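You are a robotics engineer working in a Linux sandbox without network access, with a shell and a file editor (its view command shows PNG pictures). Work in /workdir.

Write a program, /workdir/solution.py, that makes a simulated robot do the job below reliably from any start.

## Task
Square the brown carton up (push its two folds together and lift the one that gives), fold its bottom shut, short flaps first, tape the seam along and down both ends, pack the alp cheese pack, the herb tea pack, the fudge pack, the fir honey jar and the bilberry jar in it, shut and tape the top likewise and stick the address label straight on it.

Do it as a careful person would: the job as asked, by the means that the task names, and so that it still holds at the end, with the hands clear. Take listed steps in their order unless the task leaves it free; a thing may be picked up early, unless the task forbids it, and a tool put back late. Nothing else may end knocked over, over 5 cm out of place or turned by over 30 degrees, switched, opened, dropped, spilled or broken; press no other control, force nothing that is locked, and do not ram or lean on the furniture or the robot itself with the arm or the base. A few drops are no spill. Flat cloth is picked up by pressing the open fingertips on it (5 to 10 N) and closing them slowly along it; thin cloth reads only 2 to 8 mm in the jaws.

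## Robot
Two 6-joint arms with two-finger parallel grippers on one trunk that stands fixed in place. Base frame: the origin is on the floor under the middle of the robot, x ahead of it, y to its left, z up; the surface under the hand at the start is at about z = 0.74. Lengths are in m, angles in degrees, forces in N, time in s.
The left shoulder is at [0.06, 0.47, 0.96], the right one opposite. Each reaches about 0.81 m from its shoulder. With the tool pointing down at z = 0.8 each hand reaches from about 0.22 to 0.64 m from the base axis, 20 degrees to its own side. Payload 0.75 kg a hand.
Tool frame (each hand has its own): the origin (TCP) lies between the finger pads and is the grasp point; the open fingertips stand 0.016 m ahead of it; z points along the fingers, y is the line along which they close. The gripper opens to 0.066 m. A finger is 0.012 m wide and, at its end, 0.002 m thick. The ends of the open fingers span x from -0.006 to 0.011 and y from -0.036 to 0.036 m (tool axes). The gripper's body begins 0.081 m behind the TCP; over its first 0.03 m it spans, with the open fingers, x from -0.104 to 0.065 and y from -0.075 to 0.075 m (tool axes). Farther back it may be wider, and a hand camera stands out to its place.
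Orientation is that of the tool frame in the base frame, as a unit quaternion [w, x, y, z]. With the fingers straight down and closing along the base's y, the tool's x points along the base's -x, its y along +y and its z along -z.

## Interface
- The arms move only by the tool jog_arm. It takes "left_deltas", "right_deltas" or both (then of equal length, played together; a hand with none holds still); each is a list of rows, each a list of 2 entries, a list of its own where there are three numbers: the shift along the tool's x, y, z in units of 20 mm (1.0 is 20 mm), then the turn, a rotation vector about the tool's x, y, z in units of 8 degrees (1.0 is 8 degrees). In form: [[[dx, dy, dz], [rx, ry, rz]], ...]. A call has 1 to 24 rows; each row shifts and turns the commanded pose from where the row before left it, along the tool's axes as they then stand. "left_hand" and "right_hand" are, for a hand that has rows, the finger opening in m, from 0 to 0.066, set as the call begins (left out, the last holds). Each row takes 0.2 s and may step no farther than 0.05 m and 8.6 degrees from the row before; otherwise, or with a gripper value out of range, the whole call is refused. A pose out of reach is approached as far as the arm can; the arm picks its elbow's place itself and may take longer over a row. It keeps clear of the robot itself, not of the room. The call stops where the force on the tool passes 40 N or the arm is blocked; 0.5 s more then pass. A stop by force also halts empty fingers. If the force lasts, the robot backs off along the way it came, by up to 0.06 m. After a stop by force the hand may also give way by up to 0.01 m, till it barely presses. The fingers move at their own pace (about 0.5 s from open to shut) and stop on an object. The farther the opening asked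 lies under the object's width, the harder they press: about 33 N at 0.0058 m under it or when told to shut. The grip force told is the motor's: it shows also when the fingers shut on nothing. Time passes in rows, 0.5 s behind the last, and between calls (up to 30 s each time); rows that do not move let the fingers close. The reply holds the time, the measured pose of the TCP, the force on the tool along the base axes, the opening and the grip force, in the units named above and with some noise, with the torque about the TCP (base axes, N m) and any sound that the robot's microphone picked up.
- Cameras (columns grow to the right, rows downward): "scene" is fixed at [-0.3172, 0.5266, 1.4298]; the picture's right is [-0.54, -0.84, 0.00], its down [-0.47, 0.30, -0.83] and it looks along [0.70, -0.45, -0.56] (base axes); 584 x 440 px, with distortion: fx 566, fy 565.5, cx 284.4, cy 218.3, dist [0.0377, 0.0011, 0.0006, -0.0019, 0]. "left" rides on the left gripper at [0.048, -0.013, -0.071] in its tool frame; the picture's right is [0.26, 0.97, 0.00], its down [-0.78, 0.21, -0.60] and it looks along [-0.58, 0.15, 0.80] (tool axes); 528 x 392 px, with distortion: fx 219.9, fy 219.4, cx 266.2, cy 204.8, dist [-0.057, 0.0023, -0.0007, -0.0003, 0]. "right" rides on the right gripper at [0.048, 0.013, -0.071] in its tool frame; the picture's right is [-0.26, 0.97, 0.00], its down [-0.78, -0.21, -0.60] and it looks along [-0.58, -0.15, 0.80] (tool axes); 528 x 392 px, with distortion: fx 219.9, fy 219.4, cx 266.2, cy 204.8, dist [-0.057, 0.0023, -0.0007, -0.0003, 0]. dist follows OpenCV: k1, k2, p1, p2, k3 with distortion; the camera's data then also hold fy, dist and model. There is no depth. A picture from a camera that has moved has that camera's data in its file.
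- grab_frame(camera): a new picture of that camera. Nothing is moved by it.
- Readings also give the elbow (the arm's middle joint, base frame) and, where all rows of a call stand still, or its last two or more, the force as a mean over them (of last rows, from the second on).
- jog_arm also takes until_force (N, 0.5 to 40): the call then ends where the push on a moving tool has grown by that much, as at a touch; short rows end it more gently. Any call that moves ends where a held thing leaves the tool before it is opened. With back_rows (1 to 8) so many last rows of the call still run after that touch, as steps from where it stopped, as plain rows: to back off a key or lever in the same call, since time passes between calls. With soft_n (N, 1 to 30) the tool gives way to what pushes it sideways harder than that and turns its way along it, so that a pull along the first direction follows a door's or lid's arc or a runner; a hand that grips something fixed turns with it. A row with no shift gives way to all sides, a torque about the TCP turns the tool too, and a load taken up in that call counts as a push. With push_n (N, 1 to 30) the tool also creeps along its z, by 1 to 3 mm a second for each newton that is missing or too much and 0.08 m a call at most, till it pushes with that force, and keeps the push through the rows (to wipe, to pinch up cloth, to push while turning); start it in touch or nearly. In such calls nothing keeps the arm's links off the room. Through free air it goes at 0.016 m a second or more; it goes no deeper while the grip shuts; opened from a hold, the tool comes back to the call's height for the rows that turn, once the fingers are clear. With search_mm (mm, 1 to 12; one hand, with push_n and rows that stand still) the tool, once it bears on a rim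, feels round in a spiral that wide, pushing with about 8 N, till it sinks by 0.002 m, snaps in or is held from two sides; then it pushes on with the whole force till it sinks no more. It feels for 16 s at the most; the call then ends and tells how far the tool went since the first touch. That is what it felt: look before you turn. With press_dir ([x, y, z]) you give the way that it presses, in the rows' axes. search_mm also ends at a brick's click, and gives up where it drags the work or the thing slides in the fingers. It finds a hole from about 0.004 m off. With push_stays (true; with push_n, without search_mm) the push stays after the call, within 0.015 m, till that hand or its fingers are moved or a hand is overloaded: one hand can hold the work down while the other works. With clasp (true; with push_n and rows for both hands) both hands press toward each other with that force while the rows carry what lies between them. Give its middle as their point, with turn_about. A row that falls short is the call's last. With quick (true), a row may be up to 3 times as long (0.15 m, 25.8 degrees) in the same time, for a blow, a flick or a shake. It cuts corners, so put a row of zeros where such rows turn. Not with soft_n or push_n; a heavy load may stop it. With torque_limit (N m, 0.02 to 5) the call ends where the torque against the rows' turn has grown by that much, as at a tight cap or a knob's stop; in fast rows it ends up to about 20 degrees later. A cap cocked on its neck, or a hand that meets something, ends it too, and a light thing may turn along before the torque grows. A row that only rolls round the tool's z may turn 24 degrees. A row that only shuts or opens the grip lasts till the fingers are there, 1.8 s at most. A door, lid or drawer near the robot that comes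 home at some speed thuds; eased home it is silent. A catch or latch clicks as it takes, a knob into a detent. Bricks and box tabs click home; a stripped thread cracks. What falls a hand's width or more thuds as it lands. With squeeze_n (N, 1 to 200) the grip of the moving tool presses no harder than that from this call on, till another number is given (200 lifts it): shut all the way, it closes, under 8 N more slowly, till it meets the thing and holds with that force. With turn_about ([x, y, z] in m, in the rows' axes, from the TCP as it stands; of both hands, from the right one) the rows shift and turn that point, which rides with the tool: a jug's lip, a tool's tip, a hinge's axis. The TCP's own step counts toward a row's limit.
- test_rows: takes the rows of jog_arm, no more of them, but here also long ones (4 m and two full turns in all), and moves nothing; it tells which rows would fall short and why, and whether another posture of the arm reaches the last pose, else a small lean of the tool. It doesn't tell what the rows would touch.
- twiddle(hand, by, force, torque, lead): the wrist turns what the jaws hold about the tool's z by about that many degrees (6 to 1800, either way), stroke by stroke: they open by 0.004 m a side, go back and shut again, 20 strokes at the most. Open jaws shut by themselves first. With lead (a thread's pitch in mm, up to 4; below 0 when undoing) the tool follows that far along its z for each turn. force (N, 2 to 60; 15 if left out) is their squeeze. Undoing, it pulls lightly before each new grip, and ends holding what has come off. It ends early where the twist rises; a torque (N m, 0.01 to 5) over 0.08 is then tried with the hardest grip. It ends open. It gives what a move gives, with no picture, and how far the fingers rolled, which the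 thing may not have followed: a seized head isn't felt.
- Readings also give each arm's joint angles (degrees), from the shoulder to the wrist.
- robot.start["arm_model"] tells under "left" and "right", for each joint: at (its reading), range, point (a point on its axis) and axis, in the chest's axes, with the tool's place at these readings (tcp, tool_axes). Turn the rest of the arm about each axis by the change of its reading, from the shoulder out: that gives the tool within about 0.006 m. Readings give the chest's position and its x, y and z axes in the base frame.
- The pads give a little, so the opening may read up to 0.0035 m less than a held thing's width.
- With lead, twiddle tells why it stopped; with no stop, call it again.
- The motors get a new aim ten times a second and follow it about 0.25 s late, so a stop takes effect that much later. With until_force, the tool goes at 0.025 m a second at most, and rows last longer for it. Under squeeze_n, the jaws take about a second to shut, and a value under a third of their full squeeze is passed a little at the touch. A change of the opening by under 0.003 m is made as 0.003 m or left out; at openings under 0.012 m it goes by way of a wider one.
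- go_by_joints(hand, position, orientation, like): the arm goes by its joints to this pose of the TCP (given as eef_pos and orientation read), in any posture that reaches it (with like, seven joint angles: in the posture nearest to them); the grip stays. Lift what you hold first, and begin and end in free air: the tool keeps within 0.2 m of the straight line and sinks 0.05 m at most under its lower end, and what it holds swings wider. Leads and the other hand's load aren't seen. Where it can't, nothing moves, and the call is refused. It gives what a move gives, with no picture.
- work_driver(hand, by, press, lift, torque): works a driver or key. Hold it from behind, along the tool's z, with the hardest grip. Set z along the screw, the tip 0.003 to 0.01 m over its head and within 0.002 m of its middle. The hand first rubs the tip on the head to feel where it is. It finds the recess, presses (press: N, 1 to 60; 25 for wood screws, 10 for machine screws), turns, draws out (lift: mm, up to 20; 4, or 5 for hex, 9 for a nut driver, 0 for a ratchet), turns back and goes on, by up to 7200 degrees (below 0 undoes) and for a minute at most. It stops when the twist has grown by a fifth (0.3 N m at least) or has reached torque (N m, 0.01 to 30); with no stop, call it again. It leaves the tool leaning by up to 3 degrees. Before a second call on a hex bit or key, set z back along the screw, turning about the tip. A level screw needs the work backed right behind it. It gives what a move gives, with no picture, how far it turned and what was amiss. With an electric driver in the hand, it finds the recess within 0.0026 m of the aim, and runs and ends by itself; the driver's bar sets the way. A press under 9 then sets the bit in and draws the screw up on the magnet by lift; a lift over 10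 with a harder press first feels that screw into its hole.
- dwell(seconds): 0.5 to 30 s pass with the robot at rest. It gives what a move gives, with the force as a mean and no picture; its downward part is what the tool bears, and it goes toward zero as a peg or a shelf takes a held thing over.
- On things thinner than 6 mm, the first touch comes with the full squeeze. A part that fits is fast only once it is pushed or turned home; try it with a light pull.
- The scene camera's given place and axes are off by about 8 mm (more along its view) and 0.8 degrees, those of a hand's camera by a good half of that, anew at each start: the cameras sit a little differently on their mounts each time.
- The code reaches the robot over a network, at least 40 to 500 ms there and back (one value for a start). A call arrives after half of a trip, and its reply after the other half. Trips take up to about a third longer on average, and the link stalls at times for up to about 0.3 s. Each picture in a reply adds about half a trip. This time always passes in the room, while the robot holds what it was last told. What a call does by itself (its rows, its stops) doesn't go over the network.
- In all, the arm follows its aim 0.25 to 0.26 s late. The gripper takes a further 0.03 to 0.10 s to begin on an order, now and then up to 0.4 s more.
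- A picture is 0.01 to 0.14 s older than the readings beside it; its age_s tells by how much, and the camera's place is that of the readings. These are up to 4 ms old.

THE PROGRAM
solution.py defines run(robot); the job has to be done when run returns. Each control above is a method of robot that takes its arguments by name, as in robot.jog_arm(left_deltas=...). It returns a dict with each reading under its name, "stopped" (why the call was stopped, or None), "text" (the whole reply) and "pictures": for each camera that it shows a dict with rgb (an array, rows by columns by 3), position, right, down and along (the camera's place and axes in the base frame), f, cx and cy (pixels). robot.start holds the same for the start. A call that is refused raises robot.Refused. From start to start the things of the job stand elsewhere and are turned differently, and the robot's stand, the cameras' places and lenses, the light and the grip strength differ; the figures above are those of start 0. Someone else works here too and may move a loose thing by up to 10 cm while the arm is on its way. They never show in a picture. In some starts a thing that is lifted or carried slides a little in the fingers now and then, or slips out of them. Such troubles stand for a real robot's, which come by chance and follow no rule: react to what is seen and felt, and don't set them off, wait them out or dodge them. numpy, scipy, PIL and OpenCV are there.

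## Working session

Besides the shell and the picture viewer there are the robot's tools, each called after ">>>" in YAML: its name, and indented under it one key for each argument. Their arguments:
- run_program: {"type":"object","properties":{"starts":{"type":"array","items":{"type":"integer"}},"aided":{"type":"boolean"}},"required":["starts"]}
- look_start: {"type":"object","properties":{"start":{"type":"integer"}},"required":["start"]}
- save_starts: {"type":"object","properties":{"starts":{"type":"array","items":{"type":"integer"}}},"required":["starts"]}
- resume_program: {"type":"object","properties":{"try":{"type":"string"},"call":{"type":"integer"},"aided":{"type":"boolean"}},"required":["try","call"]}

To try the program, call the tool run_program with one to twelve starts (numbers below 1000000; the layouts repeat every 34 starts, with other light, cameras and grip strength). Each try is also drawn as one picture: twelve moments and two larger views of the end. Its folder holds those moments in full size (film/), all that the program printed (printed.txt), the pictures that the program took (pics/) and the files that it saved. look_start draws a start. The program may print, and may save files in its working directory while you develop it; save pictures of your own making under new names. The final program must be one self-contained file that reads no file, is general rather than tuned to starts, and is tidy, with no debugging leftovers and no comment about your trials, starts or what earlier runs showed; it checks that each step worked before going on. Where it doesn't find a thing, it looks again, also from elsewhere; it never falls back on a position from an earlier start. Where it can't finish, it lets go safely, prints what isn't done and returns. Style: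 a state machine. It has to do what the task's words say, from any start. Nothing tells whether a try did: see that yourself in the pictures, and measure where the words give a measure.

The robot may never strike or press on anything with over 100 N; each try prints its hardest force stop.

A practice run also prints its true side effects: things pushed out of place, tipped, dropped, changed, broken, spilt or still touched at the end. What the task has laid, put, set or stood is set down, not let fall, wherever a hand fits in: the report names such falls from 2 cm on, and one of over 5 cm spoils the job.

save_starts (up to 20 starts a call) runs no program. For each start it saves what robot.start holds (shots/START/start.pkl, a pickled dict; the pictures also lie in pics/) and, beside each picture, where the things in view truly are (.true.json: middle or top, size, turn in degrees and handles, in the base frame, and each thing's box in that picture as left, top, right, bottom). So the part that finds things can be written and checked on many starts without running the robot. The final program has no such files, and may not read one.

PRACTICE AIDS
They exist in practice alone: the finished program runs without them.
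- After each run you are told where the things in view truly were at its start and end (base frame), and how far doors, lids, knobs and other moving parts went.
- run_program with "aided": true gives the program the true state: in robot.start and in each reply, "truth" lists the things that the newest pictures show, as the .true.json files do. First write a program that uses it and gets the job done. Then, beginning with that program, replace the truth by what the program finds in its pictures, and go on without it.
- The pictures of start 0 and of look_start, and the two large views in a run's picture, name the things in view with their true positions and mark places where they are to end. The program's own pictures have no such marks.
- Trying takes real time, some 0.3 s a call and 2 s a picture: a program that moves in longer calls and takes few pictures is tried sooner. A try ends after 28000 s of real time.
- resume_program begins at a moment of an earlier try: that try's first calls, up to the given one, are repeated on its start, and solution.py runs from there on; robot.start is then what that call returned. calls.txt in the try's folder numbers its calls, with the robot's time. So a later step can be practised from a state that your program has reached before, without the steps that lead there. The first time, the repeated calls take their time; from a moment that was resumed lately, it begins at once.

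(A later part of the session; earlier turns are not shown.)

```bash
cd /workdir; cat src/p2_eye.py src/p3_things.py
```

```text
# ---------------------------------------------------------------- seeing

# Colours as ranges of log(R/G), log(B/G) and log(G), each measured from the colour of the table.
COLOURS = {
    "table": ((-0.1, -0.1, -1.5), (0.11, 0.1, 0.8)),
    "card": ((0.3, -2.5, -1.6), (1.25, 0.05, 1.2)),
    "yellow": ((0.12, -3, -1.2), (0.6, -0.3, 1.5)),
    "red": ((0.52, -0.16, -2), (3, 0.5, 1)),
    "orange": ((0.53, -3, -2), (3, -0.17, 1)),
    "green": ((-1, -1, -1.5), (0.1, -0.08, 1)),
    "white": ((0.1, 0, 0.08), (0.42, 0.45, 2)),
}


class Camera:
    def __init__(self, name, arm=None):
        self.name, self.arm = name, arm
        self.correction = np.zeros(6)       # how it sits off its given place: a shift and a rotation vector
        self.table_colour = np.zeros(3)


def nudge(error):
    return pose(error[:3], rotation(error[3:]))


class View:
    """An undistorted picture, where it was taken from, and which parts of it the arms hide."""

    def __init__(self, camera, picture, arms, gaps):
        self.camera = camera
        self.focus = vec(picture["f"], picture.get("fy", picture["f"]))
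        self.centre = vec(picture["cx"], picture["cy"])
        matrix = np.eye(3)
        matrix[[0, 1], [0, 1]], matrix[:2, 2] = self.focus, self.centre
        self.rgb = cv2.undistort(np.ascontiguousarray(picture["rgb"]), matrix, vec(*picture.get("dist", [0] * 5)))
        self.mount = pose(picture["position"], Rotation.from_matrix(
            np.column_stack([picture["right"], picture["down"], picture["along"]])).as_matrix())
        if camera.arm:
            self.read = camera.arm.read
            self.mount = np.linalg.inv(camera.arm.tool(self.read)) @ self.mount
        hidden = cv2.dilate((self.rgb.max(2) == 0).astype(np.uint8), np.ones((3, 3)))
        for arm, gap in zip(arms, gaps):
            self.blank_out(hidden, arm, gap)
        self.open = (hidden == 0).astype(np.float32)
        self.maps = {}

    def blank_out(self, hidden, arm, gap):
        if arm is self.camera.arm:
            for side in (-1, 1):
                outline = [(a * width, side * (gap / 2 + y), z) for z, width, thick in FINGER_OUTLINE
                           for a in (-1, 1) for y in (-0.003, thick)]
                local = within(self.mount, outline)
                local[:, 2] = np.maximum(local[:, 2], 0.004)
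                cv2.fillConvexPoly(hidden, cv2.convexHull(self.pixels(local).astype(np.int32)), 1)
            return
        centres, radii = arm.balls(arm.read + arm.offsets, gap)
        for point, radius in zip(within(self.frame(), centres[0]), radii + 0.012):
            if point[2] > 0.03:
                size = self.focus[0] * radius * np.linalg.norm(point) / point[2] ** 2
                cv2.circle(hidden, self.pixels(point).astype(int).tolist(), int(min(size, 300)), 1, -1)

    def frame(self, offsets=None, correction=None):
        camera = self.camera
        placed = self.mount @ nudge(camera.correction if correction is None else correction)
        if camera.arm:
            return camera.arm.tool(self.read + (camera.arm.offsets if offsets is None else offsets)) @ placed
        return placed

    def pixels(self, local):
        return local[..., :2] / np.maximum(local[..., 2:], 1e-3) * self.focus + self.centre

    def rays(self, pixels):
        return np.column_stack([(pixels - self.centre) / self.focus, np.ones(len(pixels))])

    @staticmethod
    def sample(image, pixels):
        return map_coordinates(image, [pixels[..., 1], pixels[..., 0]], order=1)

    def tones(self):
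        logs = np.log(cv2.GaussianBlur(self.rgb.astype(np.float32), (0, 0), 0.7) + 4)
        red, green, blue = np.moveaxis(logs, 2, 0)
        return np.dstack([red - green, blue - green, green]) - self.camera.table_colour.astype(np.float32)

    def likeness(self, colour):
        """How well each pixel fits a named colour, from 0 to 1."""
        if colour == "anything" and colour not in self.maps:
            self.maps[colour] = cv2.morphologyEx(1 - self.likeness("table"), cv2.MORPH_CLOSE, np.ones((5, 5)))
        if colour not in self.maps:
            low, high = np.array(COLOURS[colour], np.float32)
            tones = self.tones()
            inside = np.minimum(tones - low, high - tones) / np.array([0.12, 0.12, 0.3], np.float32)
            self.maps[colour] = np.clip(inside.min(2) + 0.5, 0, 1)
        return self.maps[colour]

    def seen(self, colour, points):
        """The likeness at points in the room, and whether each of them is in plain view."""
        local = within(self.frame(), points)
        pixels = self.pixels(local)
        return self.sample(self.likeness(colour), pixels), (self.sample(self.open, pixels) > 0.9) & (local[..., 2] > 0.03)


FINGER_OUTLINE = [(0.019, 0.011, 0.005), (-0.04, 0.032, 0.028), (-0.058, 0.034, 0.03)]


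def balance(camera, views):
    """Learns the colour of the table in a camera's pictures, against which all other colours are judged."""
    camera.table_colour = np.zeros(3)
    tones = np.concatenate([view.tones()[view.open > 0][::7] for view in views if view.camera is camera])
    camera.table_colour = np.median(tones[(tones[:, 0] + tones[:, 1] < -0.28) & (tones[:, 2] > 3.7)], 0)


# A shape is an array of parallelograms, each given by a corner and the two sides that leave it.

def placed(frame, shape):
    moved = shape @ frame[:3, :3].T
    moved[:, 0] += frame[:3, 3]
    return moved


def plate(low, high):
    """A level rectangle at the height of high."""
    return np.array([[(low[0], low[1], high[2]), (high[0] - low[0], 0, 0), (0, high[1] - low[1], 0)]], float)


def cuboid(low, high):
    low, sides = vec(*low), np.diag(vec(*high) - low)
    return np.array([(low + far * sides[k], sides[k - 1], sides[k - 2]) for k in range(3) for far in (0, 1)])


def disc(x, y, z, radius):
    rim = np.array([(x, y, z) + radius * 1.013 * heading(a) for a in np.arange(17) * 22.5])
    return np.array([(rim[k], rim[k + 1] - rim[k], rim[k + 9] - rim[k]) for k in range(8)])


def cylinder(radius, low, high):
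    rim = np.array([radius * 1.013 * heading(a) + low * Z for a in np.arange(17) * 22.5])
    return np.concatenate([disc(0, 0, high, radius), [(a, b - a, (high - low) * Z) for a, b in zip(rim, rim[1:])]])


def first_hit(shape, rays):
    """The depth at which each ray from the origin first meets a shape."""
    corner, a, b = shape[:, 0], shape[:, 1], shape[:, 2]
    normal = np.cross(a, b)
    scale = (normal * normal).sum(1, keepdims=True)
    depth = (corner * normal).sum(1) / (rays @ normal.T + 1e-15)
    hit = depth > 0
    for dual in np.cross(b, normal) / scale, np.cross(normal, a) / scale:
        hit &= np.abs(depth * (rays @ dual.T) - (corner * dual).sum(1) - 0.5) <= 0.5
    return np.where(hit, depth, np.inf).min(1)


def rim_marks(shape, spacing):
    """Marks along the sides of all faces: the face, and the weights of its corner and sides for place and way."""
    faces, places, ways = [], [], []
    for face, sides in enumerate(np.linalg.norm(shape[:, 1:], axis=2)):
        for k, far in itertools.product((0, 1), (0, 1)):
            count = int(sides[k] / spacing) + 1
            weights = np.ones((count, 3))
            weights[:, 1 + k], weights[:, 2 - k] = (np.arange(count) + 0.5) / count, far
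            faces += [face] * count
            places.append(weights)
            ways += [np.eye(3)[1 + k]] * count
    return np.array(faces), np.vstack(places), np.array(ways)


def find_edges(view, frame, shape, marks, colour, reach, hiders, creases):
    """Pairs the marks on a shape's outline (and creases) with edges in a picture.

    Returns the marks in view, the outward normal at each, how far out its edge lies, and the trust in that.
    """
    faces, places, ways = marks
    shape = placed(np.linalg.inv(frame), shape)
    local = np.einsum("nk,nkj->nj", places, shape[faces])
    pixels = view.pixels(local)
    way = view.pixels(local + 0.001 * unit(np.einsum("nk,nkj->nj", ways, shape[faces]))) - pixels
    index = np.flatnonzero((local[:, 2] > 0.04) & (view.sample(view.open, pixels) > 0.9)
                           & (np.linalg.norm(way, axis=1) > 0.0003 * view.focus[0] / np.abs(local[:, 2])))
    depth, pixels, normals = local[index, 2], pixels[index], unit(way[index])[:, ::-1] * (1, -1)
    ahead, behind = (np.isfinite(first_hit(shape, view.rays(pixels + k * normals))) for k in (0.7, -0.7))
    normals[ahead] *= -1
    outline = ahead != behind
    keep = outline & np.isinf(first_hit(shape, view.rays(pixels + 3.5 * normals)))
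    if creases:
        keep |= ahead & behind & (first_hit(shape, view.rays(pixels)) > depth - 0.008)
    if len(hiders):
        nearer = [first_hit(placed(np.linalg.inv(frame), hiders), view.rays(pixels + k * normals)) for k in (-3, 3)]
        keep &= np.minimum(*nearer) > depth
    index, depth, pixels, normals, outline = index[keep], depth[keep], pixels[keep], normals[keep], outline[keep]
    if not len(index):
        return index, normals, np.zeros(0), np.zeros(0), outline
    span = int(np.clip(reach * view.focus[0] / np.median(depth), 3, 45))
    steps = np.arange(-span - 3, span + 4)
    lines = pixels[:, None] + steps[:, None] * normals[:, None]
    like, clear = view.sample(view.likeness(colour), lines), view.sample(view.open, lines) > 0.9
    rgb = np.stack([view.sample(view.rgb[..., k].astype(np.float32), lines) for k in range(3)], -1) + 10
    slope = np.linalg.norm(rgb[:, 2:] - rgb[:, :-2], axis=2) / np.linalg.norm(rgb[:, 1:-1], axis=2)
    inner, outer = (like[:, :-6] + like[:, 1:-5]) / 2, (like[:, 5:-1] + like[:, 6:]) / 2
    strength = np.minimum(slope[:, 2:-2] / 0.15, 1)
    trust = np.where(outline[:, None], np.maximum(inner - outer, 0) * np.sqrt(strength), 0.6 * strength * inner * outer)
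    trust *= clear[:, :-6] & clear[:, 6:] & (slope[:, 2:-2] >= np.maximum(slope[:, 1:-3], slope[:, 3:-1]))
    best = np.argmax(trust * (1 - 0.5 * (steps[3:-3] / span) ** 2) * (1 + slope[:, 2:-2]), 1)
    rows = np.arange(len(index))
    before, peak, after = (slope[rows, best + k] for k in (1, 2, 3))
    offsets = steps[best + 3] + np.clip(0.5 * (after - before) / (2 * peak - before - after + 1e-6), -0.5, 0.5)
    return index, normals, offsets, np.where(trust[rows, best] > 0.25, trust[rows, best], 0), outline


@dataclass
class Fit:
    values: np.ndarray
    spread: np.ndarray      # the standard deviation of each value
    support: float          # the share of the outline in view that lies on an edge
    marks: int              # how many marks of the outline are in view


SLACK = vec(0.002, 0.002, 0.002, 0.35, 0.35, 0.35)


def fit(views, model, colour, start, spread, reach=0.03, spacing=0.008, hiders=(), creases=False, place=None):
    """Finds the values for which the shape model(values) best matches the edges in some views.

    start and spread are what is known beforehand, and reach is how far off the shape may be at first.
    place(view, values) gives the cameras' poses where those are sought too. Each view may also slip a little.
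    """
    values, spread = vec(*start), vec(*spread)
    slips = np.zeros((len(views), 6))
    marks = faces, places, _ = rim_marks(model(values), spacing)
    for span in np.r_[np.geomspace(reach, 0.003, 3 + int(reach / 0.008)), 0.003]:
        trials = values + np.vstack([np.zeros(len(values)), np.diag(spread * 0.01)])
        shapes = np.array([model(trial) for trial in trials])
        stiffness, pull = np.eye(len(values)), (start - values) / spread
        found, outline_marks, updates = 0, 0, []
        for view, slip in zip(views, slips):
            frames = np.array([place(view, trial) for trial in trials] if place else [view.frame()]) @ nudge(slip)
            index, normals, offsets, trust, outline = find_edges(view, frames[0], shapes[0], marks, colour, span,
                                                                 hiders, creases and span < 0.012)
            points = np.einsum("nk,tnkj->tnj", places[index], shapes[:, faces[index]])
            local = (points - frames[:, None, :3, 3]) @ frames[:, :3, :3]
            local = np.concatenate([local, [within(nudge(step), local[0]) for step in np.diag(SLACK * 0.01)]])
            pixels = view.pixels(local)
            slopes = ((pixels[1:] - pixels[0]) * normals).sum(2) / 0.01
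            tolerance = np.maximum(0.4 * span * view.focus[0] / local[0, :, 2], 0.8)
            weights = trust / (1 + (offsets / tolerance) ** 2) ** 2 / (2 * tolerance ** 2)
            normal, right = (slopes * weights) @ slopes.T, (slopes * weights) @ offsets
            own = np.linalg.inv(normal[-6:, -6:] + np.eye(6))
            coupling, own_pull = normal[:-6, -6:], right[-6:] - slip / SLACK
            stiffness += normal[:-6, :-6] - coupling @ own @ coupling.T
            pull += right[:-6] - coupling @ own @ own_pull
            updates.append((own, coupling, own_pull))
            found += (outline & (trust > 0) & (np.abs(offsets) < 2)).sum()
            outline_marks += outline.sum()
        step = np.linalg.solve(stiffness, pull)
        values = values + step * spread
        slips += [own @ (own_pull - step @ coupling) * SLACK for own, coupling, own_pull in updates]
    return Fit(values, np.sqrt(np.diag(np.linalg.inv(stiffness))) * spread, found / (outline_marks + 10), outline_marks)


CELL = 0.005
GRID = np.stack(np.meshgrid(np.arange(0.05, 0.86, CELL), np.arange(-0.8, 0.8, CELL), 0, indexing="ij"), -1)[:, :, 0]
EVERYWHERE = np.ones(GRID.shape[:2], bool)


def plan_view(views, colour, height, region=EVERYWHERE):
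    """The likeness to a colour over cells of a level grid, as all views that see each cell agree on it."""
    points = GRID[region] + height * Z
    total, count = 0, 0
    for view in views:
        like, clear = view.seen(colour, points)
        weight = clear * unit(points - view.frame()[:3, 3])[:, 2] ** 4
        total, count = total + weight * like, count + weight
    plan = np.zeros(region.shape, np.float32)
    plan[region] = total / (count + 0.02)
    return plan


def spot(views, colour, outline, shape, yaws, border, region=EVERYWHERE):
    """Where a shape's footprint best covers a colour with none of it around: x, y, yaw and a score up to 1."""
    corners = shape[:, None, 0] + vec((0, 0), (1, 0), (1, 1), (0, 1)) @ shape[:, 1:]
    size = int((np.linalg.norm(corners[..., :2], axis=-1).max() + border) / CELL) + 1
    cells = cv2.dilate(np.uint8(region), np.ones((2 * size + 1,) * 2)) > 0
    tinted, solid = (plan_view(views, name, TABLE + shape[:, 0, 2].max(), cells) for name in (colour, outline))
    like = np.minimum(cv2.dilate(tinted, np.ones((5, 5))), solid)
    best = np.zeros(4)
    for yaw in yaws:
        inside = np.zeros((2 * size + 1,) * 2, np.uint8)
        for face in (corners @ spin(Z, yaw).T)[..., 1::-1] / CELL + size:
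            cv2.fillConvexPoly(inside, np.round(face).astype(np.int32), 1)
        around = cv2.dilate(inside, np.ones((3, 3)), iterations=int(border / CELL)) - inside
        kernel = (inside / inside.sum() - around / around.sum()).astype(np.float32)
        score = cv2.filter2D(like, -1, kernel, borderType=cv2.BORDER_CONSTANT) * region
        cell = np.unravel_index(score.argmax(), score.shape)
        if score[cell] > best[3]:
            best = vec(*GRID[cell][:2], yaw, score[cell])
    return best


def on_table(x, y, yaw):
    return pose((x, y, TABLE), spin(Z, yaw))


# ---------------------------------------------------------------- the things

HALF_LENGTH, HALF_WIDTH, FLAP, BOARD = 0.12175, 0.08675, 0.086, 0.0035
HINGES = vec(0.052, 0.056, 0.052, 0.056)        # from the middle of the walls: end, side, end, side


def panels(starts, ends, upper, lower):
    """The outer faces of four walls, anticlockwise round z, then of their upper and their lower flaps."""
    along = ends - starts
    outward = np.cross(unit(along), Z)
    faces = [(starts + BOARD / 2 * outward - HINGES[:, None] * Z, along, 2 * HINGES[:, None] * Z)]
    for up, angles in (Z, upper[:, None]), (-Z, lower[:, None]):
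        normal = cos(angles) * outward + sin(angles) * up
        faces.append((starts + 0.003 * unit(along) + HINGES[:, None] * up + BOARD / 2 * normal,
                      along - 0.006 * unit(along), FLAP * (cos(angles) * up - sin(angles) * outward)))
    return np.concatenate([np.stack(face, 1) for face in faces])


@dataclass
class Carton:
    """The opened carton. Its frame lies in the middle of the walls, with x along the seam and z out of one end.

    The flaps at that end, folded in by the angles in upper, are those at +x, +y, -x and -y.
    """
    frame: np.ndarray
    shear: float = 90.0
    upper: np.ndarray = field(default_factory=lambda: np.zeros(4))
    lower: np.ndarray = field(default_factory=lambda: np.zeros(4))

    @property
    def corners(self):
        return vec((1,), (1,), (-1,), (-1,)) * HALF_LENGTH * X + vec((-1,), (1,), (1,), (-1,)) * HALF_WIDTH * heading(self.shear)

    @property
    def shape(self):
        return placed(self.frame, panels(self.corners, np.roll(self.corners, -1, 0), self.upper, self.lower))

    @property
    def blocks(self):
        half = vec(HALF_LENGTH + HALF_WIDTH * abs(cos(self.shear)), HALF_WIDTH, HINGES[1]) + BOARD / 2
        return [Block(self.frame, half)] + self.panel_blocks[4:]

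    @property
    def panel_blocks(self):
        return [Block(pose(corner + (a + b) / 2, axes_from(np.cross(a, b), b)),
                      vec(np.linalg.norm(a), np.linalg.norm(b), BOARD) / 2) for corner, a, b in self.shape]

    def outward(self, flap):
        return self.frame[:3, :3] @ heading(90 * flap)

    def normal(self, flap, angle):
        """Straight out of the outer face of one of the upper flaps, when that is folded by an angle."""
        return cos(angle) * self.outward(flap) + sin(angle) * self.frame[:3, 2]

    def on_flap(self, flap, angle, radius, along=0.0, off=0.0):
        """A point over a flap's middle plane: radius from its crease, along the crease (x or y) and off the plane."""
        hinge = heading(90 * flap) * (HALF_LENGTH, HALF_WIDTH, 0) + HINGES[flap] * Z + along * (X if flap % 2 else Y)
        return carry(self.frame, hinge) + radius * self.normal(flap, angle + 90) + off * self.normal(flap, angle)

    def sought(self, views):
        """The carton shifted and turned to where it best covers the colour of card in some views."""
        shape, centre = self.shape, self.frame[:3, 3]
        marks = (shape[:, None, 0] + vec(*itertools.product((0.05, 0.5, 0.95), repeat=2)) @ shape[:, 1:]).reshape(-1, 3)
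        shifts = vec(*itertools.product(*[np.arange(-0.15, 0.16, 0.015)] * 2, [0]))
        turns = spin(Z, np.arange(-48, 49, 8))
        points = centre + shifts[:, None, None] + (marks - centre) @ np.swapaxes(turns, 1, 2)
        score = sum(np.where(clear, like, 0.7).mean(2) for like, clear in (view.seen("card", points) for view in views))
        shift, turn = np.unravel_index(score.argmax(), score.shape)
        return replace(self, frame=pose(centre + shifts[shift], turns[turn] @ self.frame[:3, :3]))

    def found(self, views, hiders, shift, turn, shear, flaps):
        """The carton as it shows in some views, given how far each of its measures may be off, and the fit."""
        def model(values):
            rise = self.frame[2, 1] * HALF_WIDTH * (sin(self.shear + values[3]) - sin(self.shear))
            frame = pose(self.frame[:3, 3] + (*values[:2], rise), spin(Z, values[2]) @ self.frame[:3, :3])
            return Carton(frame, self.shear + values[3], self.upper + values[4:], self.lower)

        spread = np.maximum(np.r_[shift, shift, turn, shear, np.zeros(4) + flaps], 1e-4)
        result = fit(views, lambda values: model(values).shape, "card", np.zeros(8), spread,
                     max(2 * shift, 0.02), 0.008, hiders, creases=True)
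        return model(result.values), result


# The carton's axes when it lies with its bottom toward the robot.
LYING = np.column_stack([-Y, Z, -X])
FOLD = 0.205                # from the middle of the flat carton to either fold
FLAT = placed(pose(axes=LYING), panels(
    vec((0.035, 0.0022, 0), (0.205, 0.0123, 0), (-0.035, 0.0118, 0), (-0.205, 0.0018, 0)),
    vec((0.205, 0.0082, 0), (-0.035, 0.0123, 0), (-0.205, 0.0058, 0), (0.035, 0.0018, 0)), np.zeros(4), np.zeros(4)))


def lying(place, shear):
    return on_table(*place) @ pose((BOARD / 2 + HALF_WIDTH * sin(shear)) * Z, LYING)


def calibrate(views, cameras, guess):
    """Finds the flat carton, and with it the errors of the arms' readings and of the cameras' places."""
    def share(camera, values):
        first = 3 + 12 * cameras.index(camera)
        return values[first:first + 6], values[first + 6:first + 12]

    spread = [0.03, 0.03, 5]
    for camera in cameras:
        spread += [3] * 6 + [0.003] * 3 + [0.4] * 3 if camera.arm else [1e-3] * 6 + [0.006] * 3 + [0.6] * 3
    result = fit(views, lambda values: placed(on_table(*values[:3]), FLAT), "card",
                 np.r_[guess, np.zeros(12 * len(cameras))], spread, reach=0.06,
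                 place=lambda view, values: view.frame(*share(view.camera, values)))
    for camera in cameras:
        offsets, camera.correction = share(camera, result.values)
        if camera.arm:
            camera.arm.offsets = offsets
    return result



@dataclass(eq=False)
class Thing:
    """Something that stands on the table: how it looks, how big it is and where it was last seen."""
    name: str
    colour: str
    face: np.ndarray        # the level part of it that has this colour
    shape: np.ndarray
    low: np.ndarray         # two corners of a cuboid round it
    high: np.ndarray
    yaws: range
    outline: str = "anything"
    parts: tuple = ()       # smaller cuboids that fit it better
    place: np.ndarray = None

    @property
    def frame(self):
        return on_table(*self.place)

    @property
    def block(self):
        return Block.spanning(self.low, self.high, self.frame)

    @property
    def blocks(self):
        return [Block.spanning(low, high, self.frame) for low, high in self.parts] or [self.block]

    def moved(self, move):
        """Its place after a shift, and a turn about its middle."""
        middle = (self.low + self.high) / 2
        return self.place + move + (spin(Z, self.place[2]) - spin(Z, self.place[2] + move[2])) @ middle

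    def find(self, views, region, hiders=()):
        """Looks for the thing over some cells of the grid and keeps its place. Tells whether it was found."""
        best = 0.35
        for _ in range(3):
            *guess, score = spot(views, self.colour, self.outline, self.face, self.yaws, 0.015, region)
            if score < 0.15 or best > 0.55:
                break
            result = fit(views, lambda values: placed(on_table(*values), self.shape), self.outline, guess,
                         (0.015, 0.015, 15 if len(self.yaws) > 1 else 1e-3), 0.012, 0.005, hiders)
            if result.support > best:
                best, self.place, self.last = result.support, result.values, (score, result.support)
            region = region & ~near(vec(*guess), 0.04)
        return best > 0.35


def pack(name, colour, length, width, height):
    low, high = vec(-length / 2, -width / 2, 0), vec(length / 2, width / 2, height)
    return Thing(name, colour, plate(low, high), cuboid(low, high), low, high, range(-90, 90, 10))


def jar(name, colour):
    return Thing(name, colour, disc(0, 0, 0.049, 0.025), cylinder(0.0255, 0.004, 0.049),
                 vec(-0.026, -0.026, 0), vec(0.026, 0.026, 0.049), range(1))


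def goods():
    return [pack("herb tea pack", "green", 0.09, 0.05, 0.045), pack("alp cheese pack", "yellow", 0.085, 0.052, 0.042),
            pack("fudge pack", "red", 0.08, 0.048, 0.032), jar("fir honey jar", "yellow"), jar("bilberry jar", "white")]


# The tape gun's frame has its origin at the end of the roller, z along the roller and x from the handle to the nose.
ROLL = vec(-0.112, 0.061, 0)
HANDLE = cuboid((-0.294, 0.0235, 0.012), (-0.165, 0.0445, 0.046))
GUN = np.concatenate([HANDLE, placed(pose(ROLL), cylinder(0.0545, 0.004, 0.054)),
                      placed(pose(ROLL), disc(0, 0, 0.004, 0.0545))])
GUN_PARTS = (((-0.296, 0.022, 0), (-0.165, 0.047, 0.047)), ((-0.167, 0.01, 0), (-0.057, 0.095, 0.058)),
             ((-0.146, 0.005, 0), (-0.078, 0.116, 0.058)), ((-0.08, -0.015, 0), (0.015, 0.045, 0.058)))


def tape_gun():
    face = np.concatenate([plate((-0.294, 0.023), (-0.165, 0.045, 0.05)), disc(*ROLL[:2], 0.05, 0.048)])
    return Thing("tape gun", "red", face, GUN, vec(-0.296, -0.015, 0), vec(0.015, 0.117, 0.058), range(-60, 61, 4),
                 parts=GUN_PARTS)


# The label's frame has x along the label, from its free end toward the feeder's back.
FEEDER = 0.075
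LABEL = plate((-0.057, -0.038), (0.057, 0.038, 0))


def address_label():
    face = placed(pose(FEEDER * Z), LABEL)
    return Thing("address label", "white", face, face, vec(-0.035, -0.062, 0), vec(0.087, 0.062, FEEDER),
                 range(-60, 61, 6), "white")


def near(point, radius):
    """The cells of the grid round a point."""
    return np.linalg.norm(GRID[..., :2] - point[:2], axis=-1) < radius


def table_edge(views):
    """How far ahead the table begins."""
    table = plan_view(views, "table", TABLE)[:, np.abs(GRID[0, :, 1]) < 0.55] > 0.5
    return np.percentile(GRID[np.argmax(table[:, table.any(0)], 0), 0, 0], 25)


def leaflet_block(views, beyond):
    """The room that the leaflet takes up at the back of the table, found from the white along its foot."""
    white = (plan_view(views, "white", TABLE + 0.005) > 0.5) & (GRID[..., 0] > beyond) & (np.abs(GRID[..., 1]) < 0.45)
    cells = GRID[cv2.morphologyEx(white.astype(np.uint8), cv2.MORPH_OPEN, np.ones((1, 17))) > 0]
    foot = cells[:, 0].min() if len(cells) else GRID[-1, 0, 0]
    return Block.spanning((0, -0.36, -0.1), (0.2, 0.36, 0.31), pose((foot - 0.01, 0, TABLE), spin(Y, 22)))
```

```bash
cd /workdir; cat src/p4_cell.py src/p5_setup.py
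```

```text
# ---------------------------------------------------------------- the workplace

# Joint angles from which either hand's camera looks over its half of the table.
SURVEY = vec((90, 14, 128, -104, 63, -80), (81, -3, 118, -69, 50, -117), (73, 2, 128, -50, 52, 11),
             (70, 0, 114, -16, 56, 21), (15, 0, 106, 6, 97, 0), (11, 2, 107, -22, 80, -89),
             (25, 38, 62, 15, 105, -79), (38, 29, 54, 31, 87, 115), (14, 25, 84, 57, 78, 101),
             (8, 25, 107, 83, 65, 94), (0, 19, 83, 33, 86, 72))
UNSEEN = [Block.spanning((-1, -1, 0), (1, 1, 0.85)), Block.spanning((0.57, -0.35, 0), (1, 0.35, 0.95)),
          Block.spanning((0.63, -0.35, 0), (1, 0.35, 1.07))]
RESTING = vec(15, -15, 110, 0, 85, 15)


class Cell:
    """The robot and what it knows about the things on its table."""

    def __init__(self, robot):
        self.robot = robot
        self.body = Body(robot)
        self.left, self.right = self.arms = self.body.arms
        self.cameras = {name: Camera(name, arm) for name, arm in
                        (("left", self.left), ("right", self.right), ("scene", None))}
        self.goods, self.gun, self.label = goods(), tape_gun(), address_label()
        self.loose = []             # the things that stand on the table
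        self.fixed = UNSEEN
        self.edge = self.flat = self.carton = None

    def blocks(self, *but, carton=True):
        """What the arms have to keep clear of."""
        things = [block for thing in self.loose if thing not in but for block in thing.blocks]
        if carton and self.carton:
            things += self.carton.blocks
        elif carton and self.flat is not None:
            things.append(Block.spanning((-0.142, -0.205, 0), (0.142, 0.205, 0.013), on_table(*self.flat)))
        return self.fixed + things

    def hiders(self, *but):
        shapes = [placed(thing.frame, cuboid(thing.low, thing.high) if thing is self.label else thing.shape)
                  for thing in self.loose if thing not in but]
        return np.concatenate(shapes) if shapes else ()

    def travel(self, goals, gaps=None, **options):
        self.body.travel(goals, self.blocks(), gaps, **options)

    def snap(self, *names):
        gaps = [self.body.opening(arm) for arm in self.arms]
        return [View(self.cameras[name], self.robot.grab_frame(camera=name)["pictures"][name], self.arms, gaps)
                for name in names]

    def rate(self, arm, ways, blocks, gap=None, touching=True, other=None):
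        """For ways (lists of tool poses): a cost that grows as reach or room run short, and their joint angles."""
        ways = np.asarray(ways)
        q, margins = arm.joints(ways.reshape(-1, 4, 4))
        q, margins = q.reshape(len(ways), -1, 6), margins.reshape(len(ways), -1).min(1)
        swing = np.abs(np.diff(q, axis=1, prepend=q[:, :1])).max((1, 2))
        fine = (margins > 0) & (swing < 60)
        room = np.full(len(ways), -1.0)
        if fine.any():
            room[fine] = arm.clearance(q[fine].reshape(-1, 6), blocks, other, gap, touching).reshape(fine.sum(), -1).min(1)
        costs = np.maximum(1 - margins / 12, 0) ** 2 + 2 * np.maximum(1 - room / 0.016, 0) ** 2
        return np.where(fine & (room > -0.004), costs, np.inf), q

    def choose(self, arm, way, options, blocks, dislike=lambda *option: 0, **conditions):
        """Of several options, the one for which the arm follows way(*option) most easily."""
        options = list(options)
        costs, q = self.rate(arm, [way(*option) for option in options], blocks, **conditions)
        costs += [dislike(*option) for option in options] + 0.3 * np.linalg.norm((q[:, 0] - arm.aim) * JOINT_LEVER, axis=1)
        if not np.isfinite(costs.min()):
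            raise Trouble(f"the {arm.name} arm has no way to get there")
        return options[np.argmin(costs)]

    def vantage(self, arm, point, distance, azimuths, elevations=(40, 50, 60), other=None):
        """A tool pose from which the hand's camera sees a point, clear of its own fingers."""
        eye, sight = vec(0.048, 0.013 * arm.mirror, -0.071), axes_from(vec(-0.25, -0.065 * arm.mirror, 0.97), Y)

        def way(toward, elevation, roll, farther):
            ray = -cos(elevation) * heading(toward) - sin(elevation) * Z
            axes = axes_from(ray, heading(toward + 90)) @ spin(Z, roll) @ sight.T
            return [pose(point - distance * farther * ray - axes @ eye, axes)]

        options = itertools.product(azimuths, elevations, range(0, 360, 45), (1, 1.2))
        return way(*self.choose(arm, way, options, self.blocks(), lambda *option: option[3] / 2,
                                gap=OPEN, touching=False, other=other))[0]

    def look(self, point, distance, azimuths, **options):
        """Pictures of a point from the scene camera and from the hands given, each from one of its azimuths."""
        goals, other = {}, None
        for arm in self.arms:
            if arm not in azimuths:
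                other = arm.balls(arm.aim)
        for arm, choices in azimuths.items():
            goals[arm] = self.vantage(arm, point, distance, choices, other=other, **options)
            other = arm.balls(arm.joints(goals[arm])[0], OPEN)
        self.travel(goals, {arm: OPEN for arm in goals})
        return self.snap(*(arm.name for arm in goals), "scene")

    def look_round(self, point, distance=0.33):
        return self.look(point, distance, {self.left: range(60, 141, 20), self.right: range(-140, -59, 20)})

    def survey(self):
        """Looks over the whole table, learns the errors of arms and cameras, and finds everything."""
        views = []
        for k, q in enumerate(SURVEY):
            self.travel({arm: q for arm in self.arms}, {arm: OPEN for arm in self.arms})
            views += self.snap("left", "right", *["scene"] * (k == 5))
        for camera in self.cameras.values():
            balance(camera, views)
        *guess, score = spot(views, "card", "card", FLAT, range(-50, 51, 5), 0.03)
        result = calibrate(views, list(self.cameras.values()), guess)
        if score < 0.3 or result.support < 0.4:
            raise Trouble("the flat carton was not found")
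        for arm in self.arms:
            arm.aim = arm.read + arm.offsets
        self.flat, self.edge = result.values[:3], table_edge(views)
        leaflet = leaflet_block(views, self.flat[0] + 0.1)
        self.loose = []
        for thing in self.goods + [self.gun, self.label]:
            free = (GRID[..., 0] > self.edge) & (leaflet.distance(GRID + TABLE * Z) > 0.01)
            for block in self.blocks()[len(self.fixed):]:
                free &= block.distance(GRID + (TABLE + 0.005) * Z) > 0.012
            side = np.sign(GRID[..., 1] - self.flat[1]) == (-1 if thing is self.gun or thing is self.label else 1)
            if not (thing.find(views, free & side) or thing.find(views, free)):
                raise Trouble(f"the {thing.name} was not found")
            self.loose.append(thing)
        self.fixed = [leaflet]

    def find_lying(self):
        """Finds the carton as it lies on one of its walls, flat or opened by any angle."""
        centre = self.carton.frame[:3, 3] if self.carton else on_table(*self.flat)[:3, 3]
        views, best = self.look_round(centre, 0.36), 0.42
        for shear in ([self.carton.shear] if self.carton else []) + [0, 20, 45, 70]:
            if shear:
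                guess = Carton(lying((*centre[:2], self.flat[2]), shear), shear).sought(views)
                carton, result = guess.found(views, self.hiders(), 0.015, 6, 8, 1)
                carton, result = carton.found(views, self.hiders(), 0.008, 3, 4, 1)
                middle = carry(carton.frame, (FOLD - 0.12 - HALF_WIDTH * cos(carton.shear)) * X)
                flat = vec(*middle[:2], azimuth(-carton.frame[:3, 2]))
            else:
                *guess, _ = spot(views, "card", "card", FLAT, self.flat[2] + np.arange(-40, 41, 5), 0.03, near(centre, 0.25))
                result = fit(views, lambda values: placed(on_table(*values), FLAT), "card", guess, (0.02, 0.02, 5), 0.025,
                             hiders=self.hiders())
                carton, flat = None, result.values
                say('flat', flat, round(result.support, 2))
            if result.support > best:
                best, self.carton, self.flat = result.support, carton, flat
            if best > 0.6:
                break
        if best == 0.42:
            raise Trouble("the carton was not found")

    def find_carton(self, views, shift=0.015, turn=6, shear=3, flaps=3):
        """Brings what is known of the opened carton up to date, given how far it may be off."""
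        fits = [self.carton.found(views, self.hiders(), shift, turn, shear, flaps)]
        for wide in True, False:
            carton, result = max(fits, key=lambda pair: pair[1].support)
            if result.support < 0.65:
                fits.append((self.carton.sought(views) if wide else carton).found(views, self.hiders(), 0.015, 6, shear, flaps))
        carton, result = max(fits, key=lambda pair: pair[1].support)
        if result.support < 0.42:
            raise Trouble("the carton does not show where it should be")
        self.carton = carton

    def confirm(self, name, shape, colour, *but):
        """Checks, from where the hands are, that a thing still is where it was seen."""
        result = fit(self.snap("left", "right", "scene"), lambda values: placed(pose((*values, 0)), shape), colour,
                     (0, 0), (0.003, 0.003), 0.012, hiders=self.hiders(*but))
        say('confirm', name, result.values, round(result.support, 2), result.marks)
        if result.marks > 20 and result.support < 0.3:
            raise Trouble(f"the {name} has been moved")

    def find_thing(self, thing, distance=0.22, arm=None):
        """Takes a close look at a thing, and a wider one if it has been moved."""
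        arm = arm or (self.left if thing.place[1] > 0 else self.right)
        for radius, farther in (0.02, 1), (0.14, 1.5), (0.3, 1.7):
            centre = thing.block.frame[:3, 3]
            toward = azimuth(arm.shoulder - centre)
            views = self.look(centre, distance * farther, {arm: toward + vec(-40, 0, 40)}, elevations=(65, 80))
            if farther > 1:
                views += self.look(centre, distance * farther, {arm: toward + vec(-100, 100)})
            region = near(thing.place, radius) & (GRID[..., 0] > self.edge)
            for other in self.loose:
                if other is not thing and other.colour == thing.colour:
                    region &= other.block.distance(GRID + (TABLE + 0.01) * Z) > 0
            if thing.find(views[:1] if farther == 1 else views, region, self.hiders(thing)):
                return self.find_thing(thing, distance, arm) if farther > 1 else None
        raise Trouble(f"the {thing.name} was not found")

    def confirm_carton(self):
        self.confirm("carton", self.carton.shape if self.carton else placed(on_table(*self.flat), FLAT), "card")

    def confirm_thing(self, thing):
        self.confirm(thing.name, placed(thing.frame, thing.shape), thing.outline, thing)

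    def approach(self, goals, gaps, backs, check=None, step=0.015):
        """Travels to points short of the goals by the given shifts, makes a last check, then goes straight in."""
        self.travel({arm: shifted(goal, backs[arm]) for arm, goal in goals.items()}, gaps)
        if check:
            check()
        self.body.move(goals, step=step)


# ---------------------------------------------------------------- setting the carton up

PLATE = 0.18                # how far the robot's base plate reaches over the table
STANDING = HINGES[1] + FLAP
SEAM_AZIMUTH = 145
BOTTOM_PLACE, TOP_PLACE = vec(0.355, -0.06), vec(0.35, 0)
ROLLS = (0, 180)


def left_fold(flat, shear):
    """Where the left fold is pushed to as the walls rise, which keeps the right one within reach."""
    return FOLD - np.interp(shear, (54, 64, 84), (0, 0.25, 1)) * np.clip(flat[1, 3] + 0.095, 0, 0.095)


def left_at_fold(flat, shear, fold, along, lean, swing, roll):
    """The shut hand's fingertips push the left fold, and the wall just above it once that is steep."""
    axes = leaning(np.interp(shear, (30, 70), (lean, 42)), 90 + swing) @ spin(Z, roll)
    up = np.interp(shear, (42, 54, 74), (0, 0.007, 0.012))
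    return flat @ at_tip(vec(along, fold + 0.002 + 0.4 * up - up * cos(shear), up), axes)


def right_at_fold(flat, shear, fold, along, swing, late_swing, roll):
    """The open hand's outer finger bears on the right fold, in the notch that opens between its two walls."""
    axes = leaning(np.interp(shear, (20, 75), (15, 38)), np.interp(shear, (30, 90), (swing, late_swing)) - 90)
    edge = vec(along, fold - 0.24 - 0.17 * cos(shear), 0.004 + 0.17 * sin(shear))
    return flat @ at_tip(edge + OPEN / 2 * axes[:, 1] * np.sign(axes[2, 1]), axes @ spin(Z, roll))


def fold_ways(flat):
    """For either hand: its way while the carton is squared as a function of its options, those, and its opening."""
    stages = [(shear, left_fold(flat, shear)) for shear in (2, 30, 54, 64, 84, 110, 137)]
    return [(lambda *option: [left_at_fold(flat, *stage, *option) for stage in [(2, FOLD + 0.008)] + stages[:-2]],
             list(itertools.product((0, -0.025, 0.025), (35, 26, 18), (0, -20, 20), ROLLS)), 0),
            (lambda *option: [right_at_fold(flat, *stage, *option) for stage in [(0, FOLD - 0.008)] + stages],
             list(itertools.product((0, -0.018, 0.018), (0, -15, 15, -28), (0, -20), ROLLS)), OPEN)]


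def outline(low, high, frame):
    """Points round the foot of a cuboid."""
    sides = np.linspace(vec(*low[:2]), vec(*high[:2]), 15)
    points = [(x, y) for x in sides[:, 0] for y in sides[[0, -1], 1]] + [(x, y) for x in sides[[0, -1], 0] for y in sides[:, 1]]
    return carry(frame, np.c_[points, np.full(len(points), 0.005)])


def flat_outline(place):
    return outline((-STANDING, -FOLD), (STANDING, FOLD), on_table(*place))


def room(points, blocks):
    return min(block.distance(points).min() for block in blocks)


def effort(move):
    """The trouble of moving a thing over the table."""
    return 0.5 * move.any() + 8 * np.linalg.norm(move * (1, 1, 0.003))


def gun_grip(place, roll=180):
    return on_table(*place) @ pose((-0.196, 0.0345, 0.025), spin(Z, roll) @ DOWN)


class SetUp(Cell):
    """The steps that turn the flat carton into a box that stands with its bottom up."""

    gun_home = None         # where the tape gun is to be put back

    def squaring_cost(self, arm, place, blocks):
        way, options, gap = fold_ways(on_table(*place))[self.arms.index(arm)]
        return self.rate(arm, [way(*option) for option in options], blocks, gap=gap)[0].min()

    def squaring_place(self):
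        """The nearest place for the flat carton at which it can be squared, once the tape gun is out of the way."""
        raised = vec(*itertools.product((-STANDING, STANDING), (-0.19, 0.23), (0.09,)))
        blocks, but_gun = self.blocks(carton=False), self.blocks(self.gun, carton=False)
        moves = vec(*itertools.product(np.arange(-6, 15, 2) / 100, np.arange(-4, 5) / 100, range(-32, 33, 8)))
        best, least, wanted = self.flat, np.inf, min(room(flat_outline(self.flat), blocks) - 0.002, 0.004)
        for move in sorted(moves, key=effort):
            place = self.flat + move
            corners = carry(on_table(*place), raised)
            if effort(move) > least:
                break
            if (corners[:, 0].min() > PLATE + 0.012 and place[0] > self.edge + 0.06 and abs(place[2]) < 32
                    and room(corners, self.fixed) > 0.005
                    and all(room(flat_outline(self.flat + share * move), but_gun) > wanted for share in (1, 0.5))):
                cost = (effort(move) + 30 * max(wanted - room(flat_outline(place), blocks), 0)
                        + sum(self.squaring_cost(arm, place, but_gun) for arm in self.arms))
                if cost < least:
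                    best, least = place, cost
        return best

    def gun_place(self, flat):
        """The nearest place for the tape gun at which it leaves room to square the carton."""
        others = self.blocks(self.gun)
        moves = vec(*itertools.product(np.arange(-8, 9, 2) / 100, np.arange(-8, 1) / 100, range(-24, 25, 8)))
        free = self.squaring_cost(self.right, flat, self.blocks(self.gun, carton=False))
        best, least = self.gun.place, np.inf
        for move in sorted(moves, key=effort):
            if effort(move) > least:
                break
            gun = replace(self.gun, place=self.gun.moved(move))
            foot = placed(gun.frame, GUN)[:, 0] * (1, 1, 0) + (TABLE + 0.005) * Z
            if move.any() and (room(np.vstack([foot, carry(gun.frame, [0.015 * X])]), others) < 0.012
                               or foot[:, 0].min() < max(PLATE + 0.01, self.edge - 0.03)
                               or room(flat_outline(flat), gun.blocks) < 0.01):
                continue
            cost = effort(move) + self.squaring_cost(self.right, flat, gun.blocks + others[:-1]) - free
            if cost < least and self.in_reach(gun.place):
                best, least = gun.place, cost
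        return best

    def in_reach(self, gun_place):
        """Whether the wrist turns far enough to take the tape gun there as it is held for taping."""
        q, margin = self.right.joints(gun_grip(gun_place))
        return margin > 3 and q[5] < 0

    def take_gun(self, roll):
        gun = self.gun
        self.find_thing(gun, 0.26, self.right)
        self.approach({self.right: gun_grip(gun.place, roll)}, {self.right: 0.055}, {self.right: 0.09 * Z},
                      lambda: self.confirm_thing(gun))
        self.body.grip(self.right, 0)
        if not 0.013 < self.body.opening(self.right) < 0.027:
            raise Trouble("the tape gun's handle is not in the hand")

    def leave_gun(self):
        self.body.grip(self.right, 0.055)
        self.body.move({self.right: shifted(self.right.target, 0.09 * Z)})

    def drag_flat(self, place):
        """Presses the open fingertips on the flat carton and draws it to a place."""
        starts, ends = {}, {}
        for arm in self.arms:
            def way(along, across, roll):
                hand = at_tip(vec(along, -across * arm.mirror, 0.017), spin(Z, roll) @ DOWN)
                return [on_table(*at) @ hand for at in (self.flat, place + 0.12 * (place - self.flat))]

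            options = itertools.product((0.02, -0.03, -0.09), (0.11, 0.15), (0, -60 * arm.mirror))
            starts[arm], ends[arm] = way(*self.choose(arm, way, options, self.blocks(carton=False),
                                                      lambda along, *_: 3 * abs(along), gap=0.04))
        self.approach(starts, {arm: 0.04 for arm in self.arms}, {arm: 0.05 * Z for arm in self.arms}, self.confirm_carton)
        gone = self.body.feel({arm: -Z for arm in self.arms}, 0.02)
        self.body.stay(*self.arms, push={arm: -10 * Z for arm in self.arms})
        self.body.move({arm: shifted(ends[arm], gone[arm]) for arm in self.arms}, step=0.006, turn=1.5)
        self.body.move({arm: shifted(arm.where, 0.05 * Z) for arm in self.arms}, push={arm: 0 * Z for arm in self.arms})
        self.flat = place

    def make_room(self):
        """Shifts the tape gun and the flat carton where they would be in the way of squaring."""
        if self.gun_home is None:
            self.gun_home = next((place for place in (self.gun.moved(vec(0, 0, -turn)) for turn in range(0, 25, 2))
                                  if self.in_reach(place)), self.gun.place)
        place = self.squaring_place()
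        aside = self.gun_place(place)
        if (aside != self.gun.place).any():
            self.take_gun(0)
            self.body.move({self.right: gun_grip(aside, 0)}, step=0.008, turn=2.5)
            self.gun.place = aside
            self.leave_gun()
            self.find_thing(self.gun, 0.26, self.right)
        for _ in range(2):
            if np.any(np.abs(place - self.flat) > (0.009, 0.009, 4)):
                self.drag_flat(place)
                self.find_lying()

    def square(self):
        """Pushes the folds together and lifts the right one till the walls stand, then sets their creases."""
        body, left, right = self.body, self.left, self.right
        self.find_lying()
        opened = self.carton.shear if self.carton else 2
        if opened > 72:
            return
        flat, blocks, options = on_table(*self.flat), self.blocks(carton=False), {}
        for arm, (way, choices, gap) in zip(self.arms, fold_ways(flat)):
            liked = np.r_[options.get(left, choices[0])[0], choices[0][1:3]]
            options[arm] = self.choose(arm, way, choices, blocks,
                                       lambda *option: np.abs(option[:3] - liked) @ (12, 0.01, 0.005), gap=gap)
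        inward = {arm: arm.mirror * flat[:3, 1] for arm in self.arms}
        errors = {arm: 0 * Z for arm in self.arms}
        say(options.values())

        def hands(shear, out=0.0, up=(0, 0)):
            fold = FOLD + left_fold(flat, shear) - left_fold(flat, opened)
            return {arm: shifted(way(flat, shear, fold, *options[arm]), errors[arm] - out * inward[arm] + lift * Z)
                    for arm, way, lift in zip(self.arms, (left_at_fold, right_at_fold), up)}

        def squeeze(force, shear=0):
            return {left: (force + 2 * (shear > 54)) * inward[left] - 2 * Z,
                    right: force * (cos(0.41 * shear) * inward[right] - sin(0.41 * shear) * Z)}

        def touch(higher):
            body.move(hands(opened, 0.008, (0, higher)), step=0.004, rest=2)
            body.move(hands(opened, 0, (0, higher)), rows=4, rest=2, push=squeeze(7 if opened < 15 else 3, opened))
            for arm in self.arms:
                errors[arm] += np.clip((arm.where - arm.target)[:3, 3] @ inward[arm], -0.008, 0.008) * inward[arm]

        def gives(higher):
            touch(higher)
            body.move(hands(opened, 0, (0, higher + 0.01)), step=0.004, push=squeeze(9))
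            body.stay(left, right, rows=2, rest=2, push=squeeze(14))
            for shear, force in (15, 12), (30, 8):
                body.move(hands(shear), step=0.012, rest=2, push=squeeze(force, shear))
            lag = sum((arm.target - arm.where)[:3, 3] @ inward[arm] for arm in self.arms)
            say('lag', round(lag, 4), wall())
            if lag > 0.007:
                body.move(hands(opened), step=0.012, push=squeeze(5))
                body.move(hands(opened, 0.008), rows=3, push=squeeze(0))
            return lag <= 0.007

        starts = hands(opened, 0.008, (0.003, -0.007 if opened == 2 else 0))
        self.approach(starts, {left: 0, right: OPEN}, {arm: -0.07 * starts[arm][:3, 2] for arm in self.arms},
                      self.confirm_carton, 0.012)
        if opened == 2:
            for arm, gone in body.feel({left: -Z, right: -Z}, 0.016).items():
                errors[arm] += gone + 0.003 * Z
            say('table', *errors.values())
            if max(errors[left][2], errors[right][2]) > 0.0055:
                raise Trouble("a finger came down on the carton")
        if opened >= 15:
            touch(0)
        elif not any(gives(higher) for higher in (-0.001, -0.003, 0.001)):
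            raise Trouble("the folds do not give")
        for shear, force in (42, 6), (54, 4), (64, 4), (74, 3), (84, 3):
            if shear > opened:
                body.move(hands(shear), step=0.012, rest=0, push=squeeze(force, shear))
        body.stay(left, right, rows=3, push={left: 0 * Z, right: inward[right] - 6 * Z})
        body.move({left: shifted(left.target, 0.05 * Z - 0.03 * inward[left])})
        centre = carry(flat, (FOLD - 0.12 + left_fold(flat, 90) - left_fold(flat, opened)) * Y)
        self.carton = Carton(lying((*centre[:2], self.flat[2]), 90))
        self.travel({left: RESTING})
        self.bend_walls(lambda shear: hands(shear)[right], 84, 137, 24)

    def bend_walls(self, hand, start, extreme, hold):
        """Leads the top corner on past square and keeps it there for some rows, while the creases take a set."""
        self.body.move({self.right: [hand(shear) for shear in np.linspace(start, extreme, 5)[1:]]}, step=0.012,
                       rest=hold, push={self.right: -6 * Z})
        back = [shifted(hand(90 + share * (extreme - 90)), up * Z)
                for share, up in ((0.68, 0.001), (0.35, 0.003), (0.05, 0.012), (-0.15, 0.04))]
        self.body.move({self.right: back}, step=0.015, push={self.right: 0 * Z})

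    def true_up(self):
        """Bends the walls again, one way or the other, till they stand square by themselves."""
        right = self.right
        for hold in 40, 80, 0:
            self.find_lying()
            opened, flat = self.carton.shear if self.carton else 0, on_table(*self.flat)
            if opened < 72:
                return "square"
            if abs(opened - 92) < (3.5 if hold else 6):
                return
            if not hold:
                raise Trouble("the walls do not stay square")
            extreme = 137 if opened < 90 else 50

            def hand(shear, *option):
                return right_at_fold(flat, shear, FOLD + 0.008, *option) @ pose(-0.003 * Z)

            option = self.choose(right, lambda *option: [hand(shear, *option) for shear in np.linspace(opened, extreme, 4)],
                                 fold_ways(flat)[1][1], self.blocks(carton=False), lambda along, *_: 20 * abs(along), gap=OPEN)
            self.travel({self.left: RESTING})
            self.approach({right: shifted(hand(opened, *option), 0.005 * Z)}, {right: OPEN}, {right: 0.04 * Z}, self.confirm_carton)
            self.body.move({right: hand(opened, *option)}, rows=4, push={right: -6 * Z})
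            self.bend_walls(lambda shear: hand(shear, *option), opened, extreme, hold)
            self.carton.shear = 90

    def work_place(self, wanted):
        """Where the carton is to stand: near the point wanted, and clear of everything else."""
        blocks = self.blocks(carton=False) + replace(self.gun, place=self.gun_home).blocks

        def cost(place):
            foot = outline((-HALF_LENGTH, -HALF_WIDTH), (HALF_LENGTH, HALF_WIDTH), on_table(*place))
            return (np.linalg.norm((place[:2] - wanted) * (1.5, 1)) + 3 * max(0.035 - room(foot, blocks), 0)
                    + 9 * max(self.edge + 0.085 - place[0], 0))

        return min(vec(*itertools.product(np.arange(34, 44) / 100, np.arange(-9, 11) / 100, [SEAM_AZIMUTH])), key=cost)

    def carry_carton(self, frames):
        """Takes the carton by its flap at +y, leads it through some frames and sets it down in the last of them."""
        body, left = self.body, self.left

        def way(slant, along, roll):
            grip = pose((along, HALF_WIDTH, HINGES[1] + 0.072), spin(Y, slant) @ axes_from(-Z, Y) @ spin(Z, roll))
            return [frames[0] @ grip @ pose(-0.05 * Z)] + [frame @ grip for frame in frames]

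        self.travel({self.right: RESTING})
        options = itertools.product(range(-48, 49, 12), (0,), ROLLS)
        poses = way(*self.choose(left, way, options, self.blocks(carton=False), lambda slant, *_: abs(slant) / 100,
                                 gap=0.04, other=self.right.balls(RESTING)))
        self.approach({left: poses[1]}, {left: 0.04}, {left: (poses[0] - poses[1])[:3, 3]}, self.confirm_carton)
        body.grip(left, 0)
        if not 0.0005 < body.opening(left) < 0.006:
            raise Trouble("the flap is not in the hand")
        body.move({left: poses[2:4]}, step=0.015, turn=4, rest=0, push={left: 1.5 * Z})
        body.move({left: poses[4:-1]}, step=0.015, turn=4, rest=3)
        body.move({left: shifted(poses[-1], 0.003 * Z)}, step=0.006, rest=2, push={left: 0 * Z})
        body.grip(left, 0.03)
        body.move({left: shifted(left.target @ pose(-0.06 * Z), 0.02 * Z)}, step=0.015)

    def stand_up(self):
        """Takes the lying carton by its uppermost bottom flap and stands it on its other end."""
        start, goal = self.carton.frame, self.work_place(BOTTOM_PLACE)
        yaw = azimuth(-start[:3, 2])
        stages = [(0, 0, 0, 0), (15, 0.1, 0, 0.01), (28, 0.2, 0.07, 0.02), (40, 0.3, 0.15, 0.03), (53, 0.42, 0.3, 0.04),
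                  (65, 0.55, 0.45, 0.05), (85, 0.8, 0.8, 0.045), (90, 1, 1, 0.035), (90, 1, 1, 0)]
        self.carry_carton([pose((*(start[:2, 3] + moved * (goal[:2] - start[:2, 3])),
                                 TABLE + lift + STANDING * sin(pitch) + (HALF_WIDTH + BOARD / 2) * cos(pitch)),
                                spin(Z, yaw + turned * (goal[2] - 90 - yaw)) @ spin(Y, pitch) @ LYING)
                           for pitch, moved, turned, lift in stages])
        self.carton = Carton(on_table(*goal) @ pose(STANDING * Z), self.carton.shear)
```

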